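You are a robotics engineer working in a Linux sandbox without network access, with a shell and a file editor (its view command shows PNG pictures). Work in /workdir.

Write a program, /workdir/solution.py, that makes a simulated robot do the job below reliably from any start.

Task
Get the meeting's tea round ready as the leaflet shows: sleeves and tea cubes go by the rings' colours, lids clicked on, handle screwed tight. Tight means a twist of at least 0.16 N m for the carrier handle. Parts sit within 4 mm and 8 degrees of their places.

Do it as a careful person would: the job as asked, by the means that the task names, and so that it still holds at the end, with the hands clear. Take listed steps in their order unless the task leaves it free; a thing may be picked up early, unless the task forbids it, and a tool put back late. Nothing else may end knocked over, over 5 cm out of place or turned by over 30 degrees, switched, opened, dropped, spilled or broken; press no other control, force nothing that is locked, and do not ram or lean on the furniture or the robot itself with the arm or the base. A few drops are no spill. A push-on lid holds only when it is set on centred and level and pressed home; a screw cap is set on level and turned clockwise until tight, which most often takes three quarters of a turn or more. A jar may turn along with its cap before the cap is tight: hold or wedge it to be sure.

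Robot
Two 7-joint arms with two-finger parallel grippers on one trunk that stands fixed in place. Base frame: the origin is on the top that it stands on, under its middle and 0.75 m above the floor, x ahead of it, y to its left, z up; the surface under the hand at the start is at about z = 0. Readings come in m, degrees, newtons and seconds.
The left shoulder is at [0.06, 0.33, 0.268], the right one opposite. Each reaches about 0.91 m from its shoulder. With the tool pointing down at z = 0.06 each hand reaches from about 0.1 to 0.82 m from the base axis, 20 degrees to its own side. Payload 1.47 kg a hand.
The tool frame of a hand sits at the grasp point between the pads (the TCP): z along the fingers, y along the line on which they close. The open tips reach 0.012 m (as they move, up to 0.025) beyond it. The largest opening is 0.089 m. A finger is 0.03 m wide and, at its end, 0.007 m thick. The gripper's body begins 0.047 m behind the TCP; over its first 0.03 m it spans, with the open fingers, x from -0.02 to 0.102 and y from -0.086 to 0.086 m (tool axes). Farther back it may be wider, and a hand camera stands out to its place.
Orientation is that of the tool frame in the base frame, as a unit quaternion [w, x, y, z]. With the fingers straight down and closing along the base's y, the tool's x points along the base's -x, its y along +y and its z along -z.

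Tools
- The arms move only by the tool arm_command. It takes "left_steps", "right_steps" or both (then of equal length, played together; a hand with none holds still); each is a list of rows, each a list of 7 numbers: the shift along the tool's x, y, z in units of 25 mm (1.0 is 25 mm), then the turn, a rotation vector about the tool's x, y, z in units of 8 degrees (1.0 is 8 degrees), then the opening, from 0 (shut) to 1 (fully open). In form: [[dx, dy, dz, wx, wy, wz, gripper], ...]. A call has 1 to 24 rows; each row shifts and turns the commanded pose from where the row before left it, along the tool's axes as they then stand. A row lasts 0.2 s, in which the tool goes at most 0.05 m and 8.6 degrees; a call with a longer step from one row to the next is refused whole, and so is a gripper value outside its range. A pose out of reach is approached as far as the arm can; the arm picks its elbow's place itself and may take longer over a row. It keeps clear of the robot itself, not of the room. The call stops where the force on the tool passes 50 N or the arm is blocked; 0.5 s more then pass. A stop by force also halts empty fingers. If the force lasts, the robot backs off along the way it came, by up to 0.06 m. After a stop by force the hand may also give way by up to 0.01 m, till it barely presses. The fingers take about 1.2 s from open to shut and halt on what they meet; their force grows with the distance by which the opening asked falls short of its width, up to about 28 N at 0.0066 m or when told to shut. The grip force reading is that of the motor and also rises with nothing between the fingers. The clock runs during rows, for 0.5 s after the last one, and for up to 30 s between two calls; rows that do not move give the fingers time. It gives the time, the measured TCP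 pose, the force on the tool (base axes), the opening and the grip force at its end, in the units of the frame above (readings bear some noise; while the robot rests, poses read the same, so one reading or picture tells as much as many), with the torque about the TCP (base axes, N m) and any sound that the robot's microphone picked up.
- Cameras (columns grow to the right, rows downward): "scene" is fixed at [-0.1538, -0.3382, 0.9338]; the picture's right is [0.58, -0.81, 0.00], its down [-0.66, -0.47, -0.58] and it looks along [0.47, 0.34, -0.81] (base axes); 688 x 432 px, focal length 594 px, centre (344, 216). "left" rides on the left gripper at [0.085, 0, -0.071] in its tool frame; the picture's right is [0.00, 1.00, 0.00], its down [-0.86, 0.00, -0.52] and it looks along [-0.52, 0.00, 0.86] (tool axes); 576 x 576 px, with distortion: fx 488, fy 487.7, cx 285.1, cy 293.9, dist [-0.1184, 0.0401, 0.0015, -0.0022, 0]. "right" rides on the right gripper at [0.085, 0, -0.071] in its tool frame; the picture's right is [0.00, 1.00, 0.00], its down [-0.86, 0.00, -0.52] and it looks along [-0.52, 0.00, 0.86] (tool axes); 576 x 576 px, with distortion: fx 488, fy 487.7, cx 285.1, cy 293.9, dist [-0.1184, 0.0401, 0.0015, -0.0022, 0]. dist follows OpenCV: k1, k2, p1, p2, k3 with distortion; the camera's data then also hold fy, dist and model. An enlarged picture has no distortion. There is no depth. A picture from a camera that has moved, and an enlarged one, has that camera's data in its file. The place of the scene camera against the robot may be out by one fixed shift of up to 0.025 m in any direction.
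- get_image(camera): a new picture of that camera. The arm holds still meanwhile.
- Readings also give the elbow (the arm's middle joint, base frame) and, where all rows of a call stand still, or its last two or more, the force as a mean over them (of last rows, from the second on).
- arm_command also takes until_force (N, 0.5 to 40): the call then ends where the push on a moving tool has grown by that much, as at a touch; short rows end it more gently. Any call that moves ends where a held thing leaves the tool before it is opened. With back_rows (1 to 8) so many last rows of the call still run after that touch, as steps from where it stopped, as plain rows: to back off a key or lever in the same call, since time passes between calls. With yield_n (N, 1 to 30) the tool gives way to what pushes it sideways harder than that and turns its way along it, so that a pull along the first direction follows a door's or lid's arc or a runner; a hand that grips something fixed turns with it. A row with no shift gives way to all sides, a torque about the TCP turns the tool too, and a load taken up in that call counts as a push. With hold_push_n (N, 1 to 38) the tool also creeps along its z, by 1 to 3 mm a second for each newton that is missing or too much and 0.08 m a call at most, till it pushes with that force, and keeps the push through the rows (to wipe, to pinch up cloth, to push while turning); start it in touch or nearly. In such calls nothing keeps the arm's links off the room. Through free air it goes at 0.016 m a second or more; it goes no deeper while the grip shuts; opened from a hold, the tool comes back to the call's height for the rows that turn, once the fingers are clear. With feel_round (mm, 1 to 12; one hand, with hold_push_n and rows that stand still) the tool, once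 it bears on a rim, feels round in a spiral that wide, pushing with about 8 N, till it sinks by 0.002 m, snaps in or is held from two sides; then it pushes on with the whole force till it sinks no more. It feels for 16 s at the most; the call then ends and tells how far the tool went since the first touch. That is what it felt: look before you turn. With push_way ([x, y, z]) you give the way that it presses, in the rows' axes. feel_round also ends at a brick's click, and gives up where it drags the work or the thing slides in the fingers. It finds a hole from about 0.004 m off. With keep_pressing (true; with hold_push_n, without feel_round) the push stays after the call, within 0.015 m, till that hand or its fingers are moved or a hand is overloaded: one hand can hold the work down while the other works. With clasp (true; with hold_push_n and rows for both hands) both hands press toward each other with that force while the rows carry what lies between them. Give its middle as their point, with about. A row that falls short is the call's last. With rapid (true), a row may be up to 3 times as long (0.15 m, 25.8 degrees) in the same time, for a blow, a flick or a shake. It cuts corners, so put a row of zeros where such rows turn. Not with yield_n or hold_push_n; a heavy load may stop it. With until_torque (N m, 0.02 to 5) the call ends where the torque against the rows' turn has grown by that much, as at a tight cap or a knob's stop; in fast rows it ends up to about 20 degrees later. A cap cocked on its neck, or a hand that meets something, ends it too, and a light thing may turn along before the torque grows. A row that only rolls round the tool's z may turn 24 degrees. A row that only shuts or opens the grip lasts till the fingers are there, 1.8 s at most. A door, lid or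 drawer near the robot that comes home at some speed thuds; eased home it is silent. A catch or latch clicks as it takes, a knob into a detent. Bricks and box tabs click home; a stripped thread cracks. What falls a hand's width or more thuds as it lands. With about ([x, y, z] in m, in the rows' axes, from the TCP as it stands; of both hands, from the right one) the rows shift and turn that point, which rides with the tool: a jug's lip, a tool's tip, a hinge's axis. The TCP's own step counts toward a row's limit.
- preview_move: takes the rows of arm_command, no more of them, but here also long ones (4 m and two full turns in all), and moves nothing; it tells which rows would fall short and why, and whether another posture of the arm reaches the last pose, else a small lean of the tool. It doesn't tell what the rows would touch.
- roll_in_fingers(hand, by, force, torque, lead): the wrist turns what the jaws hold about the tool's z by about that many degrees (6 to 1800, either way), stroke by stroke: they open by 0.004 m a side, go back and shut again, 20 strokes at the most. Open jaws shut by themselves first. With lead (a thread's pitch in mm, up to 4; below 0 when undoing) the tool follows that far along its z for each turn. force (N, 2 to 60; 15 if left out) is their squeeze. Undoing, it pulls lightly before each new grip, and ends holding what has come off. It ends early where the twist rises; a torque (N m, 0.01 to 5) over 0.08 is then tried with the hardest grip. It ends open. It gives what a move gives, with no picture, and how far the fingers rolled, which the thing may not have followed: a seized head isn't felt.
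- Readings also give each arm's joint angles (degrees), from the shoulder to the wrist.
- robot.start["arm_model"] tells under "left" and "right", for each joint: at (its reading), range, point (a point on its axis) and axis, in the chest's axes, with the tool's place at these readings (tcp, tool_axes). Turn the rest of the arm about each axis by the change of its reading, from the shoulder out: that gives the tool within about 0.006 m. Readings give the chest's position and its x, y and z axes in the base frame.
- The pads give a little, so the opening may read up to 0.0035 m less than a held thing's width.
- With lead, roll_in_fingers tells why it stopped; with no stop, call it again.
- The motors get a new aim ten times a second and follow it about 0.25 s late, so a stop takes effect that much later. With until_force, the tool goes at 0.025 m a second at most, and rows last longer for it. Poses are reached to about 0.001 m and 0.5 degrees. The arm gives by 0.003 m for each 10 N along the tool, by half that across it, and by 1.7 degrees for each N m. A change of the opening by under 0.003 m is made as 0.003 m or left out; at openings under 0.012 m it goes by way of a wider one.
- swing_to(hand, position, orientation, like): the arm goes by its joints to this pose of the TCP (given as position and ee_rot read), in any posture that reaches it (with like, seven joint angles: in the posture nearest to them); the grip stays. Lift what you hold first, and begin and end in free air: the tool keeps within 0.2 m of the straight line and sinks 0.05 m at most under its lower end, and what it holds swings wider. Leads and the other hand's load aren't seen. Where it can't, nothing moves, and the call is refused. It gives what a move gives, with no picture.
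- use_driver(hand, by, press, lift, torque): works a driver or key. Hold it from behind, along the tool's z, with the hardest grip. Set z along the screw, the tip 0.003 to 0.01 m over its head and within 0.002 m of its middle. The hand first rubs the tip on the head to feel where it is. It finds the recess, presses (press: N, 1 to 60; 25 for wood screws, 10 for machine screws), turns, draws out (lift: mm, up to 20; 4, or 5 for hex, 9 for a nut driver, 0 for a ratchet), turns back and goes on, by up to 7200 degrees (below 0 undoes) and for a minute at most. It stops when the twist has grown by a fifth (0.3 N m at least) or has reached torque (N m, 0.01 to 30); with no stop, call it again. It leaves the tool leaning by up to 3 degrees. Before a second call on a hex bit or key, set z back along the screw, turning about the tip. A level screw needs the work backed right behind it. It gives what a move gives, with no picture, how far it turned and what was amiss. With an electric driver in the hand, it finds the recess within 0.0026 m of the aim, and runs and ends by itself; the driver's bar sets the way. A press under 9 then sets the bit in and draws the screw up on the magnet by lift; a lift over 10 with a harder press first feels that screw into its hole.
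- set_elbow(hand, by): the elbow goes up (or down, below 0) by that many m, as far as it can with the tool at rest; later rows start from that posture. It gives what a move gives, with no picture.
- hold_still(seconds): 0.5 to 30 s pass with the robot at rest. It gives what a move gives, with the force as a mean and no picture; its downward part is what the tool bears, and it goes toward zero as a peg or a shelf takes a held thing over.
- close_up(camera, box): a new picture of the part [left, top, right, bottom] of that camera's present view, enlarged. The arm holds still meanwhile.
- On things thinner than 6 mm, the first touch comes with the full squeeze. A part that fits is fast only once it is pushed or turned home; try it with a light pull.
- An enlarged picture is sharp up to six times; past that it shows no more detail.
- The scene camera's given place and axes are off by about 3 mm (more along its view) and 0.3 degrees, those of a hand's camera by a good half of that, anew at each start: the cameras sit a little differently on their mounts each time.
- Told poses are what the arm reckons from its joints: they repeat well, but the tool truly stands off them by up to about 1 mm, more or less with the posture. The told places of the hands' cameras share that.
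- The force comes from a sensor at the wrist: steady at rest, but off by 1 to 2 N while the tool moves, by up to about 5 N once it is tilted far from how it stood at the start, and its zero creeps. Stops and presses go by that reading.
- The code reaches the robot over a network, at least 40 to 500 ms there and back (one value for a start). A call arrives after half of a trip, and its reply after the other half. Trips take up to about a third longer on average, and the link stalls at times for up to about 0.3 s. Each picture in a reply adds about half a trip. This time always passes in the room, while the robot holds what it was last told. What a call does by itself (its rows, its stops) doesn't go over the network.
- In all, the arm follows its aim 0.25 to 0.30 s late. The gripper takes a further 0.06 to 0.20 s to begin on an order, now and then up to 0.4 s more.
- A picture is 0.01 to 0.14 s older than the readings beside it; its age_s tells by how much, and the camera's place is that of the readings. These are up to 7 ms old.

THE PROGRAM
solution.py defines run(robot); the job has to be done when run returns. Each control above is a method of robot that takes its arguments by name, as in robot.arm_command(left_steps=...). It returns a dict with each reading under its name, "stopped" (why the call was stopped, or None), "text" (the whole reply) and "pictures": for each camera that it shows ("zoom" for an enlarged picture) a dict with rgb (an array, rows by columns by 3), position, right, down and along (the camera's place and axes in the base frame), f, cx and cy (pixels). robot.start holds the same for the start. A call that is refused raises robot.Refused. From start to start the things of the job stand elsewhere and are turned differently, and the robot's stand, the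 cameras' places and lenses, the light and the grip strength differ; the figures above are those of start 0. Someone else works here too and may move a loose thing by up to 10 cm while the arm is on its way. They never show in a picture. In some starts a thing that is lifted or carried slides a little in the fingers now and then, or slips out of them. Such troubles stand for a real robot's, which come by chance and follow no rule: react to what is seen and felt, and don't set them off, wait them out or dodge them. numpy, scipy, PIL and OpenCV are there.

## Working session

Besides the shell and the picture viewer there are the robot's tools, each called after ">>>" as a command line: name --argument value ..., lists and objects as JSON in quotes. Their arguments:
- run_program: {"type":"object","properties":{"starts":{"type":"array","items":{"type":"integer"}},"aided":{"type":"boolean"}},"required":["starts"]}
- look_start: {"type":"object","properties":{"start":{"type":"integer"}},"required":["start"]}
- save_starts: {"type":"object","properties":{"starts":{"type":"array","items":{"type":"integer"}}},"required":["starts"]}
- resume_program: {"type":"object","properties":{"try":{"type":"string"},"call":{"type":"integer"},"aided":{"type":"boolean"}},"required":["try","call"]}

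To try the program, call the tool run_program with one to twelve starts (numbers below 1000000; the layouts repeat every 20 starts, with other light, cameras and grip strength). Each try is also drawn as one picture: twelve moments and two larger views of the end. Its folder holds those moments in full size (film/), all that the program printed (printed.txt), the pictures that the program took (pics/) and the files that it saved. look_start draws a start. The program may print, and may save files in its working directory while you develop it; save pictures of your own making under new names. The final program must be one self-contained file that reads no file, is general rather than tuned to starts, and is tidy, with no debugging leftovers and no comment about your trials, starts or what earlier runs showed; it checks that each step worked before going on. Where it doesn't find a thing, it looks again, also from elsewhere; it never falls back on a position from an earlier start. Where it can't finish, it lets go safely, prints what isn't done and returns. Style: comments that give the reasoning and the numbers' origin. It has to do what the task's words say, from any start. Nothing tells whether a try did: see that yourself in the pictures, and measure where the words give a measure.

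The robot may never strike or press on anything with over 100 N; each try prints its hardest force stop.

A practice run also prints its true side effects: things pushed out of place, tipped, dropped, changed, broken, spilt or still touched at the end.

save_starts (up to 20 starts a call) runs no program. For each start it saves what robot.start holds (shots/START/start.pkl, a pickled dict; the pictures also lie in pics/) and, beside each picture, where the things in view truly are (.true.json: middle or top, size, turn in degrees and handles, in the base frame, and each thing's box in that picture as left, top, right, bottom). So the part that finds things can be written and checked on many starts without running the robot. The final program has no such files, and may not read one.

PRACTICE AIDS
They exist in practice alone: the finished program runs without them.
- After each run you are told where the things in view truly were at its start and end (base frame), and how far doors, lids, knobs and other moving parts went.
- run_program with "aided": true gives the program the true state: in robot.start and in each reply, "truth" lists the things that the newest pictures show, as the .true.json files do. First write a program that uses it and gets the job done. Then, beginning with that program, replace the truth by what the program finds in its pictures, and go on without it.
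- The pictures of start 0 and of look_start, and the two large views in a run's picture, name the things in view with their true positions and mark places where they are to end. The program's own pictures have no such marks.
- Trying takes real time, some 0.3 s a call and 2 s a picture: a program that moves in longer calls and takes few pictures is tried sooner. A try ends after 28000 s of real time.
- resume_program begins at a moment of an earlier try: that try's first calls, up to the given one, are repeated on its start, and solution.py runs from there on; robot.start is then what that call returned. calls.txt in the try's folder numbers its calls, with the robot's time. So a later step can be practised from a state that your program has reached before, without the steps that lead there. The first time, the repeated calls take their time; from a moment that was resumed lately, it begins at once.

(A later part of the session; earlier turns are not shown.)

```bash
cd /workdir; wc -l src/*; ls dev; ls runs | tail -20
```

```text
   97 src/a_geometry.py
  206 src/b_shapes.py
  222 src/c_view.py
  372 src/d_find.py
  193 src/e_hand.py
  262 src/f_bench.py
  162 src/g_plan.py
  420 src/h_job.py
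 1934 total
base.py
build.sh
c1.py
c2.py
c3.py
c4.py
c5.py
c6.py
c7.py
d1.py
drop.py
ds.py
e1.py
e2.py
e3.py
e4.py
e5.py
e6.py
e7.py
e8.py
e9.py
ed.py
f1.py
f2.py
f3.py
f4.py
f5.py
f6.py
f7.py
f8.py
fl.py
g1.py
g2.py
g3.py
g4.py
g5.py
g6.py
g7.py
g8.py
g9.py
h1.py
h2.py
h3.py
h4.py
h5.py
h6.py
h7.py
h8.py
h9.py
k1.py
lg.py
lids.pkl
lk.py
m0.png
m1.py
m12.png
m16.png
m2.py
m3.py
m4.png
m8.png
mont.py
mounts.pkl
names.py
pics.py
pr.sh
resume.txt
sheet.py
src_020
src_022
st.py
sum.py
t.pkl
t1.py
t2.py
t3.py
t4.py
t5.py
tr.py
trace.py
u.py
v.png
v.py
x0.py
x1.py
x2.py
x3.py
x4.py
020_start29
020_start30
020_start35
020_start36
020_start39
021_start36
022_start45
022_start48
022_start51
022_start52
022_start53
022_start54
022_start57
022_start58
023_start61
023_start64
023_start67
023_start70
023_start71
023_start74
```

```bash
cd /workdir; cat src/a_geometry.py src/b_shapes.py
```

```text
"""Get the tea round ready as the leaflet shows.

The leaflet's steps: the sleeves go into the wells of their colour, a cup into each sleeve, a tea
cube of the ring's colour into each cup, a lid onto each cup, the room card into the slot, and the
handle onto the stud.

Everything is found with the hand cameras, by fitting the known outline of a part to the edges in
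a picture. Lengths are in metres and angles in degrees; a pose is a 4 x 4 matrix in the base frame.
The sizes of the parts and of the gripper were measured in enlarged pictures.
"""
import contextlib
import copy
import itertools

import cv2
import numpy as np
from scipy.optimize import least_squares
from scipy.spatial.transform import Rotation

MM = 0.001
X, Y, Z = np.eye(3)


# ------------------------------------------------------------------------------------ geometry

def unit(v):
    v = np.asarray(v, float)
    return v / np.maximum(np.linalg.norm(v, axis=-1, keepdims=True), 1e-12)


def length(v):
    return float(np.linalg.norm(v))


def wrap(angle, period=360.0):
    return (angle + period / 2) % period - period / 2


def heading(v):
    return float(np.degrees(np.arctan2(v[1], v[0])))


def angle_between(a, b):
    return float(np.degrees(np.arccos(np.clip(unit(a) @ unit(b), -1, 1))))


def from_rotvec(radians):
    return cv2.Rodrigues(np.asarray(radians, float))[0]


def rotvec(R):
    return Rotation.from_matrix(R).as_rotvec()


def turn(axis, degrees):
    return from_rotvec(unit(axis) * np.radians(degrees))


def turn_onto(a, b):
    """The shortest turn that takes direction a to direction b."""
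    axis = np.cross(a, b)
    if length(axis) < 1e-9:
        axis = np.cross(a, X if abs(a[0]) < 0.9 else Y)
    return turn(axis, angle_between(a, b))


def pose(p=(0, 0, 0), R=np.eye(3)):
    T = np.eye(4)
    T[:3, :3], T[:3, 3] = R, p
    return T


def inverse(T):
    return pose(-T[:3, :3].T @ T[:3, 3], T[:3, :3].T)


def apply(T, points):
    return np.asarray(points, float) @ T[:3, :3].T + T[:3, 3]


def shifted(T, by):
    return pose(T[:3, 3] + by, T[:3, :3])


def turned(T, R, about):
    """The pose T after the turn R (base axes) about the point `about`."""
    return pose(about + R @ (T[:3, 3] - about), R @ T[:3, :3])


def tilt(T):
    return angle_between(T[:3, 2], Z)


def levelled(T, about):
    return turned(T, turn_onto(T[:3, 2], Z), about)


# -------------------------------------------------------------------------------------- shapes
# A shape tells, in its own frame, which edges an eye sees on it (points with their tangents) and
# which points it hides from that eye. `skin` is a cloud of points on it, for clearance checks.

def circle(radius, height, count):
    a = (np.arange(count) + 0.5) * 2 * np.pi / count
    out = np.stack([np.cos(a), np.sin(a), 0 * a], 1)
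    return radius * out + height * Z, np.cross(Z, out)


class Round:
    """A turned shape about z. The outline is a list of (radius, height) in mm.

    creases: the corners of the outline that show as edges. walls: the pieces of the outline whose
    flanks show as edges. bead: (radius, height, thickness / 2) of a rolled rim.
    """

    def __init__(self, outline, creases, walls, bead=None):
        self.outline = np.array(outline, float) * MM
        self.creases, self.walls = creases, walls
        self.bead = None if bead is None else np.array(bead) * MM
        self.radius, self.height = self.outline.max(0)
        self.middle, self.size = Z * self.height / 2, np.hypot(2 * self.radius, self.height)
        rings = [a + (b - a) * s for a, b in zip(self.outline, self.outline[1:])
                 for s in np.arange(0, 1, 1 / np.ceil(length(b - a) / (8 * MM)))]
        self.skin = np.vstack([circle(r, h, 1 + int(r / (1.2 * MM)))[0] for r, h in rings])

    def edges(self, eye):
        parts = [circle(*self.outline[i], 64) for i in self.creases]
        for i in self.walls:
            (r0, h0), (r1, h1) = self.outline[i:i + 2]
            # A cone's flank lies where its surface normal is square to the line of sight.
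            cosine = (r0 + (r1 - r0) / (h1 - h0) * (eye[2] - h0)) / max(length(eye[:2]), 1e-9)
            if abs(cosine) < 1:
                for side in (-1, 1):
                    out = turn(Z, heading(eye) + side * np.degrees(np.arccos(cosine))) @ X
                    a, b = r0 * out + h0 * Z, r1 * out + h1 * Z
                    s = np.linspace(0.1, 0.9, 3 + int(abs(h1 - h0) / (2.5 * MM)))[:, None]
                    parts.append((a + s * (b - a), np.tile(unit(b - a), (len(s), 1))))
        points, tangents = (np.vstack(p) for p in zip(*parts))
        seen = ~self.hides(points, eye)
        parts = [(points[seen], tangents[seen])]
        if self.bead is not None:
            core, along = circle(*self.bead[:2], 64)
            across = unit(np.cross(along, eye - core)) * self.bead[2]
            seen = ~self.hides(core + 4 * MM * unit(eye - core), eye)
            parts += [((core + side * across)[seen], along[seen]) for side in (-1, 1)]
        return tuple(np.vstack(p) for p in zip(*parts))

    def hides(self, points, eye):
        way = unit(eye - points)
        start = points + 1.5 * MM * way
        hidden = np.zeros(len(points), bool)
        with np.errstate(all="ignore"):
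            for (r0, h0), (r1, h1) in zip(self.outline, self.outline[1:]):
                if h0 == h1:
                    t = (h0 - start[:, 2]) / way[:, 2]
                    r = np.hypot(*(start[:, :2] + t[:, None] * way[:, :2]).T)
                    hidden |= (t > 0) & (r > min(r0, r1)) & (r < max(r0, r1))
                    continue
                slope = (r1 - r0) / (h1 - h0)
                r = r0 + slope * (start[:, 2] - h0)
                a = (way[:, :2] ** 2).sum(1) - (slope * way[:, 2]) ** 2
                b = (start[:, :2] * way[:, :2]).sum(1) - r * slope * way[:, 2]
                root = np.sqrt(b * b - a * ((start[:, :2] ** 2).sum(1) - r * r))
                for t in ((-b - root) / a, (-b + root) / a):
                    h = start[:, 2] + t * way[:, 2]
                    hidden |= (t > 0) & (h > min(h0, h1)) & (h < max(h0, h1))
        return hidden


def stroke(middle, along, half, out, eye):
    """Points on a straight edge, running so that the eye sees the side `out` on the same hand of all."""
    along = along * np.sign(np.cross(along, middle - eye) @ out)
    s = np.linspace(-0.8, 0.8, 12 if half > 5 * MM else 4)[:, None]
    return middle + s * half * along, np.tile(along, (len(s), 1))


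class Block:
    """A box between the corners low and high, its edges rounded by `bevel` (mm). What shows of it
    is its outline, as far as that lies over the height `hidden` (mm)."""

    def __init__(self, low, high, bevel=0.0, hidden=-np.inf):
        self.low, self.high, self.bevel, self.hidden = np.array(low) * MM, np.array(high) * MM, bevel * MM, hidden * MM
        self.middle, self.size = (self.low + self.high) / 2, length(self.high - self.low)
        steps = [np.linspace(a, b, 2 + int((b - a) / (8 * MM))) for a, b in zip(self.low, self.high)]
        grid = np.array(list(itertools.product(*steps)))
        self.skin = grid[(np.isclose(grid, self.low) | np.isclose(grid, self.high)).any(1)]

    def edges(self, eye):
        half, axes, parts = (self.high - self.low) / 2, np.eye(3), []
        for k, si, sj in itertools.product(range(3), (-1, 1), (-1, 1)):
            i, j = (k + 1) % 3, (k + 2) % 3
            if (si * (eye - self.middle)[i] > half[i]) != (sj * (eye - self.middle)[j] > half[j]):
                core = si * (half[i] - self.bevel) * axes[i] + sj * (half[j] - self.bevel) * axes[j]
                out = unit(np.cross(axes[k], eye - self.middle - core))
                out *= np.sign(out @ core)
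                parts.append(stroke(self.middle + core + self.bevel * out, axes[k], half[k], out, eye))
        points, tangents = (np.vstack(p) for p in zip(*parts))
        return points[points[:, 2] > self.hidden], tangents[points[:, 2] > self.hidden]

    def hides(self, points, eye):
        return crosses(np.array([[self.low, self.high]]), points, eye)


class Labelled:
    """A tea cube with the white label of each face that shows, as (normal, lengthwise, crosswise)."""

    HALF = 10.6 * MM, 4 * MM

    def __init__(self, labels):
        self.labels = labels

    def edges(self, eye):
        parts = [CUBE.edges(eye)]
        for (normal, *axes), k, side in itertools.product(self.labels, (0, 1), (-1, 1)):
            middle = normal * CUBE.high + side * self.HALF[k] * axes[k]
            parts.append(stroke(middle, axes[1 - k], self.HALF[1 - k], -side * axes[k], eye))
        return tuple(np.vstack(p) for p in zip(*parts))


class Carrier:
    """The carrier. Its origin is the foot of the stud, and the card's slot lies toward -x."""

    WELLS = [np.array([x, y, 0]) * 48 * MM for x in (-1, 1) for y in (-1, 1)]
    RING = 30.2 * MM, 36.55 * MM
    BODY = Block((-108, -96, -28), (96, 96, 0))
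    SOCKET = Block((-106, -32, 0), (-94, 32, 12))
    SLOT = np.array([-100, 0, 12]) * MM
    STUD = Block((-4, -4, 0), (4, 4, 16.5))
    middle, size = np.zeros(3), BODY.size
    skin = np.vstack([BODY.skin[BODY.skin[:, 2] > -20 * MM], SOCKET.skin, STUD.skin])

    def edges(self, eye):
        rings = [circle(r, 0, 48) for r in self.RING]
        points = np.vstack([well + p for well in self.WELLS for p, _ in rings])
        tangents = np.vstack([t for _ in self.WELLS for _, t in rings])
        seen = ~self.SOCKET.hides(points, eye) & ~self.STUD.hides(points, eye)
        return points[seen], tangents[seen]

    def hides(self, points, eye):
        return self.BODY.hides(points + 1.5 * MM * unit(eye - points), eye)

    def buries(self, points):
        """Whether any of the points lies well inside it."""
        inside = points[((points > self.BODY.low + 4 * MM) & (points < self.BODY.high - 4 * MM)).all(1)]
        return bool((np.linalg.norm((inside[:, None] - self.WELLS)[..., :2], axis=2).min(1) > self.RING[0]).any())


SLEEVE = Round([(26.6, 0), (30, 28), (27.9, 28), (24.5, 0), (26.6, 0)], creases=[0, 1, 2, 3], walls=[0])
CUP = Round([(0, 0), (22.1, 0), (29.1, 57), (31, 58.5), (29.9, 60), (28.5, 58), (21.5, 3), (0, 3)],
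            creases=[1], walls=[1], bead=(29.9, 58.85, 1.1))
LID = Round([(0, 13), (23, 13), (25.4, 5), (31, 5), (31, 0), (32.5, 0), (32.5, 5.6), (31.2, 7), (26.9, 7), (24.5, 17),
             (21.9, 17), (21.2, 14.3), (0, 14.3)], creases=[2, 5, 6, 9, 10, 11], walls=[8])
HANDLE = Round([(0, 0), (14, 0), (14, 16), (9, 16), (9, 92), (16, 100), (16, 122), (12, 127), (0, 127)],
               creases=[1, 2, 4, 7], walls=[1, 3, 4, 5, 6])
CUBE = Block((-12, -12, -12), (12, 12, 12), bevel=1)
CARD = Block((-2, -28, 0), (2, 28, 46))
STANDING_CARD = Block((-2, -28, 0), (2, 28, 46), hidden=13)     # its foot is in the holder or the slot
HOLDER = Block((-6.5, -32, 0), (6.5, 32, 10))
CARRIER = Carrier()

MAT_TOP, CARRIER_TOP = 8 * MM, 36 * MM


def tip_reach(opening):
    """How far the finger tips stand beyond the TCP: they swing on links 55 mm long, from 25 mm
    when nearly shut to 12 mm when open."""
    return float(np.sqrt(0.055 ** 2 - (opening / 2 - 0.009) ** 2) - 0.030)


def gripper_boxes(opening):
    """The gripper as boxes in the tool frame: an array of their low and high corners.

    The first ten are the fingers: pad, backing strip, knuckle and the two links that flare out,
    for either side. Then come the body, the wrist and the camera.
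    """
    w, tip = opening / 2 / MM, tip_reach(opening) / MM
    finger = [(15.5, w, w + 7, tip - 38, tip), (8, w + 7, w + 13, tip - 39, tip - 7),
              (14, w + 2, w + 19, tip - 52, tip - 38), (8, w + 15, w + 30, tip - 66, tip - 46),
              (8, w + 25, min(w + 50, 86), -85, tip - 56)]
    boxes = [[(-x, min(s * y0, s * y1), z0), (x, max(s * y0, s * y1), z1)]
             for x, y0, y1, z0, z1 in finger for s in (-1, 1)]
    boxes += [[(-33, -51, -68), (33, 51, -47)], [(-52, -55, -260), (52, 55, -68)], [(25, -20, -120), (106, 20, -52)]]
    return np.array(boxes) * MM


def corners(boxes):
    return np.array([corner for low, high in boxes for corner in itertools.product(*zip(low, high))])


def gap(boxes, points):
    """The least distance from the boxes to the points, up to 30 mm; below zero if one is inside."""
    points = points[((points > boxes.min((0, 1)) - 30 * MM) & (points < boxes.max((0, 1)) + 30 * MM)).all(1)]
    over = np.maximum(boxes[:, :1] - points, points - boxes[:, 1:])
    return (np.linalg.norm(np.maximum(over, 0), axis=2) + np.minimum(over.max(2), 0)).min(initial=30 * MM)


def crosses(boxes, points, eye):
    """Which lines of sight from the eye to the points pass through one of the boxes."""
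    with np.errstate(all="ignore"):
        t = (boxes[:, :, None] - points) / (eye - points)
    enter, leave = t.min(1).max(2), t.max(1).min(2)
    return ((enter < leave) & (leave > 0) & (enter < 1)).any(0)
```

```bash
cd /workdir; cat src/c_view.py
```

```text
# ------------------------------------------------------------------------- pictures and fitting

def camera_pose(picture):
    axes = np.array([picture["right"], picture["down"], picture["along"]], float).T
    return pose(picture["position"], Rotation.from_matrix(axes).as_matrix())


class View:
    """One picture of a hand camera, with where it was taken from."""

    def __init__(self, picture, tool, opening, mount=np.eye(4), gains=np.ones(3)):
        self.told, self.tool = camera_pose(picture), tool
        self.focal = np.array([picture["f"], picture.get("fy", picture["f"])], float)
        # The told centre counts from the picture's corner, array indices from a pixel's middle.
        self.centre = np.array([picture["cx"], picture["cy"]]) - 0.5
        self.lens = np.array(picture.get("dist", np.zeros(5)), float)
        self.raw = np.asarray(picture["rgb"], np.uint8)
        self.fingers = gripper_boxes(opening)[:10] + np.array([[-1.0], [1.0]]) * MM
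        self.counted = np.ones(self.raw.shape[:2], np.uint8)        # the pixels whose edges count
        self.adjust(mount, gains)

    def adjust(self, mount, gains):
        """Apply the camera's calibration: how it sits on its mount, and its colour cast."""
        self.T = self.told @ mount
        self.eye = self.T[:3, 3]
        self.rgb = cv2.GaussianBlur(self.raw * np.float32(gains), (0, 0), 0.8)
        # The square root evens out the contrast of edges in bright and in dark places.
        self.tone = np.sqrt(self.rgb / max(float(np.median(self.rgb)), 20.0))
        self.layers = {}

    def project(self, points):
        local = apply(inverse(self.T), points)
        x, y = np.clip(local[..., :2] / np.maximum(local[..., 2:], 1e-3), -1.5, 1.5).T
        k1, k2, p1, p2, k3 = self.lens
        r2 = x * x + y * y
        bend = 1 + r2 * (k1 + r2 * (k2 + r2 * k3))
        return np.stack([x * bend + 2 * p1 * x * y + p2 * (r2 + 2 * x * x),
                         y * bend + p1 * (r2 + 2 * y * y) + 2 * p2 * x * y], -1) * self.focal + self.centre

    def rays(self, pixels):
        flat = ((np.reshape(pixels, (-1, 1, 2)) - self.centre) / self.focal).astype(float)
        flat = cv2.undistortPoints(flat, np.eye(3), self.lens)[:, 0]
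        return unit(np.c_[flat, np.ones(len(flat))]) @ self.T[:3, :3].T

    def at_height(self, pixels, height):
        rays = self.rays(pixels)
        return self.eye + rays * ((height - self.eye[2]) / np.minimum(rays[:, 2], -1e-3))[:, None]

    def pixel_size(self, point):
        return length(point - self.eye) / self.focal[0]

    def sees(self, points, others=()):
        """Which points lie in the picture, with no finger and none of the others in front."""
        pixels = self.project(points)
        seen = ((pixels > 3) & (pixels < np.array(self.rgb.shape[1::-1]) - 4)).all(1)
        back = inverse(self.tool)
        seen &= ~crosses(self.fingers, apply(back, points), apply(back, self.eye))
        ways = unit(points - self.eye)
        for shape, T in others:
            toward = apply(T, shape.middle) - self.eye
            near = seen & (toward @ toward - (ways @ toward) ** 2 < (0.55 * shape.size) ** 2)
            if near.any():
                back = inverse(T)
                seen[near] = ~shape.hides(apply(back, points[near]), apply(back, self.eye))
        return seen

    def sample(self, image, pixels):
        pixels = np.asarray(pixels, np.float32)
        grid = pixels.reshape(len(pixels), -1, 2)
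        values = cv2.remap(image, grid, None, cv2.INTER_LINEAR, borderMode=cv2.BORDER_REPLICATE)
        return values.reshape(*pixels.shape[:-1], -1)


# What to weigh red, green and blue with, to tell how strongly a pixel leans toward each colour.
TINTS = {"red": (1, -1, 0), "green": (-1, 1, 0), "blue": (-1, 0, 1), "yellow": (0, 1, -1), "orange": (1, 0, -1)}

# A step of this much a pixel in View.tone counts as a clear edge; the grain stays under half of it.
CLEAR_EDGE = 0.012


def with_labels(view, T, others, colour):
    """The cube at T with its labels, each running the way along which its face is paler."""
    eye, labels = apply(inverse(T), view.eye), []
    ends = np.array(list(itertools.product((-8.5, -6.5, 6.5, 8.5), (-2, 0, 2)))) * MM
    for k in range(3):
        normal, *axes = np.roll(np.eye(3), -k, 0) * np.sign(eye[k])
        if unit(eye - normal * CUBE.high) @ normal > 0.25:
            ways = np.array([axes, axes[::-1]])
            points = apply(T, normal * CUBE.high + ends @ ways).reshape(-1, 3)
            seen = view.sees(points, others).reshape(2, -1)
            if seen.sum(1).min() > 2:
                rgb = view.sample(view.rgb, view.project(points))
                tints = (rgb @ TINTS[colour] / (rgb.sum(1) + 12)).reshape(2, -1)
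                labels.append((normal, *ways[np.argmin((tints * seen).sum(1) / seen.sum(1))]))
    return Labelled(labels)


def match_edges(view, shape, T, reach, others=(), colour=None):
    """Pair the shape's edges with those in the picture, up to `reach` pixels to either side.

    Gives the points (shape's frame), their edges' normals in the picture, the pixels where the
    edges were found, and how clear each is (0 to 1). With a colour, only a step from that colour
    to less of it counts, in the edge's own direction, which keeps print from being taken for edges.
    """
    if shape is CUBE:
        shape = with_labels(view, T, others, colour)
    local, tangents = shape.edges(apply(inverse(T), view.eye))
    points = apply(T, local)
    seen = view.sees(points, others) & (view.sample(view.counted, view.project(points))[:, 0] > 0)
    local, points, tangents = local[seen], points[seen], tangents[seen] @ T[:3, :3].T
    if len(local) == 0:
        return local, np.zeros((0, 2)), np.zeros((0, 2)), np.zeros(0)
    pixels = view.project(points)
    along = unit(view.project(points + 0.1 * MM * tangents) - pixels)
    normals = np.stack([along[:, 1], -along[:, 0]], 1)
    steps = np.arange(-np.ceil(reach) - 2, np.ceil(reach) + 2.01, 0.5)
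    line = pixels[:, None] + steps[:, None] * normals[:, None]
    image = view.tone if colour is None else view.rgb
    profile = sum(view.sample(image, line + k * along[:, None]) for k in (-2, -1, 0, 1, 2)) / 5
    slope = profile[:, 2:] - profile[:, :-2]
    if colour is None:
        slope = np.sqrt((slope ** 2).mean(2))
    else:
        slope = np.maximum(-slope @ TINTS[colour], 0) / (profile.sum(2).mean(1, keepdims=True) + 12)
    before, here, after, steps = slope[:, :-2], slope[:, 1:-1], slope[:, 2:], steps[2:-2]
    peaks = (here >= before) & (here > after)
    merit = peaks * np.sqrt(np.minimum(here, 4 * CLEAR_EDGE)) * np.exp(-(steps / reach) ** 2)
    pick = np.arange(len(local)), merit.argmax(1)
    bend = np.minimum(before[pick] - 2 * here[pick] + after[pick], -1e-9)
    offset = steps[pick[1]] + np.clip(0.25 * (before[pick] - after[pick]) / bend, -0.5, 0.5)
    clear = peaks[pick] * np.clip(2 * here[pick] / CLEAR_EDGE - 0.6, 0, 1)
    return local, normals, pixels + offset[:, None] * normals, clear


def misses(view, T, match):
    local, normals, found, _ = match
    return ((view.project(apply(T, local)) - found) * normals).sum(1)


def support(views, shape, T, others=(), colour=None):
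    """The share of the shape's visible edges that the pictures bear out, and how many there are."""
    borne = count = 0
    for view in views:
        slack = max(1.2, 0.5 * MM / view.pixel_size(T[:3, 3]))
        match = match_edges(view, shape, T, 2 * slack, others, colour)
        if len(match[0]):
            borne += (match[3] * (np.abs(misses(view, T, match)) < slack)).sum()
            count += len(match[0])
    return borne / max(count, 1), count


def fit(views, shape, T, give, reach=4 * MM, others=(), colour=None, axes=np.eye(3)):
    """Move the shape from the pose T until its edges lie on those in the pictures.

    `give` tells how far it is expected to shift along (mm) and turn about the axes, which settles
    what the pictures leave open.
    """
    both = np.kron(np.eye(2), axes)
    stiffness = both @ np.diag(np.r_[np.array(give[:3]) * MM, np.radians(give[3:])] ** -2) @ both.T
    moved = np.zeros(6)
    for share in (1, 1, 0.7, 0.5, 0.35, 0.25, 0, 0):
        rows, errors, weights, scales = [], [], [], []
        middle = apply(T, shape.middle)
        for view in views:
            pixels = max(share * reach / view.pixel_size(middle), 2.0)
            match = match_edges(view, shape, T, pixels, others, colour)
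            if len(match[0]) == 0:
                continue
            points = apply(T, match[0])
            here = view.project(points)
            pull = np.stack([((view.project(points + 0.01 * MM * axis) - here) * match[1]).sum(1)
                             for axis in (X, Y, Z)], 1) / (0.01 * MM)
            rows.append(np.c_[pull, np.cross(points - middle, pull)])
            errors.append(((here - match[2]) * match[1]).sum(1))
            weights.append(match[3])
            scales.append(np.full(len(points), 0.35 * pixels))
        if not rows:
            break
        J, e, w, scale = np.vstack(rows), np.hstack(errors), np.hstack(weights), np.hstack(scales)
        step = np.zeros(6)
        for _ in range(4):
            # Neighbouring points err alike, so each counts as if it were off by two pixels.
            robust = w / (1 + ((e + J @ step) / scale) ** 2) / 4
            step = -np.linalg.solve(J.T @ (robust[:, None] * J) + stiffness, J.T @ (robust * e) + stiffness @ moved)
        moved += step
        T = shifted(turned(T, from_rotvec(step[3:]), middle), step[:3])
    return T


def fit_carrier(view, T, give, others=()):
    """The carrier's score and pose near T. A ring's two edges lie 6 mm apart and may be taken for
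    each other, so a poor fit is begun again from a little aside."""
    fits = []
    for aside in itertools.product((0, -5 * MM, 5 * MM), (0, -5 * MM, 5 * MM), (0,)):
        fitted = fit([view], CARRIER, shifted(T, aside), give, 3 * MM, others)
        fits.append((support([view], CARRIER, fitted, others)[0], fitted))
        if fits[-1][0] > 0.75:
            break
    return max(fits, key=lambda f: f[0])


def calibrate(views, carrier):
    """From pictures of the carrier taken all round: how the camera sits on its mount, and where
    the carrier stands as this arm reckons. Both are solved together, as the rings stay put."""
    matches = [match_edges(view, CARRIER, fit_carrier(view, carrier, (20, 20, 20, 5, 5, 5))[1], 2.0) for view in views]

    def solution(x):
        return (pose(x[:3] * MM, from_rotvec(np.radians(x[3:6]))),
                pose(carrier[:3, 3] + x[6:9] * MM, from_rotvec(np.radians(x[9:])) @ carrier[:3, :3]))

    def residuals(x):
        mount, T = solution(x)
        for view in views:
            view.T = view.told @ mount
        # What each may be off by (mm and degrees): the mount as the robot's data tell, the carrier
        # freely on the mat but hardly in height or tilt.
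        leeway = np.array([2, 2, 2, 0.3, 0.3, 0.3, 20, 20, 0.3, 0.2, 0.2, 10])
        return np.hstack([m[3] * misses(view, T, m) / 2 for view, m in zip(views, matches)] + [x / leeway])

    return solution(least_squares(residuals, np.zeros(12), loss="soft_l1", f_scale=1.0).x)
```

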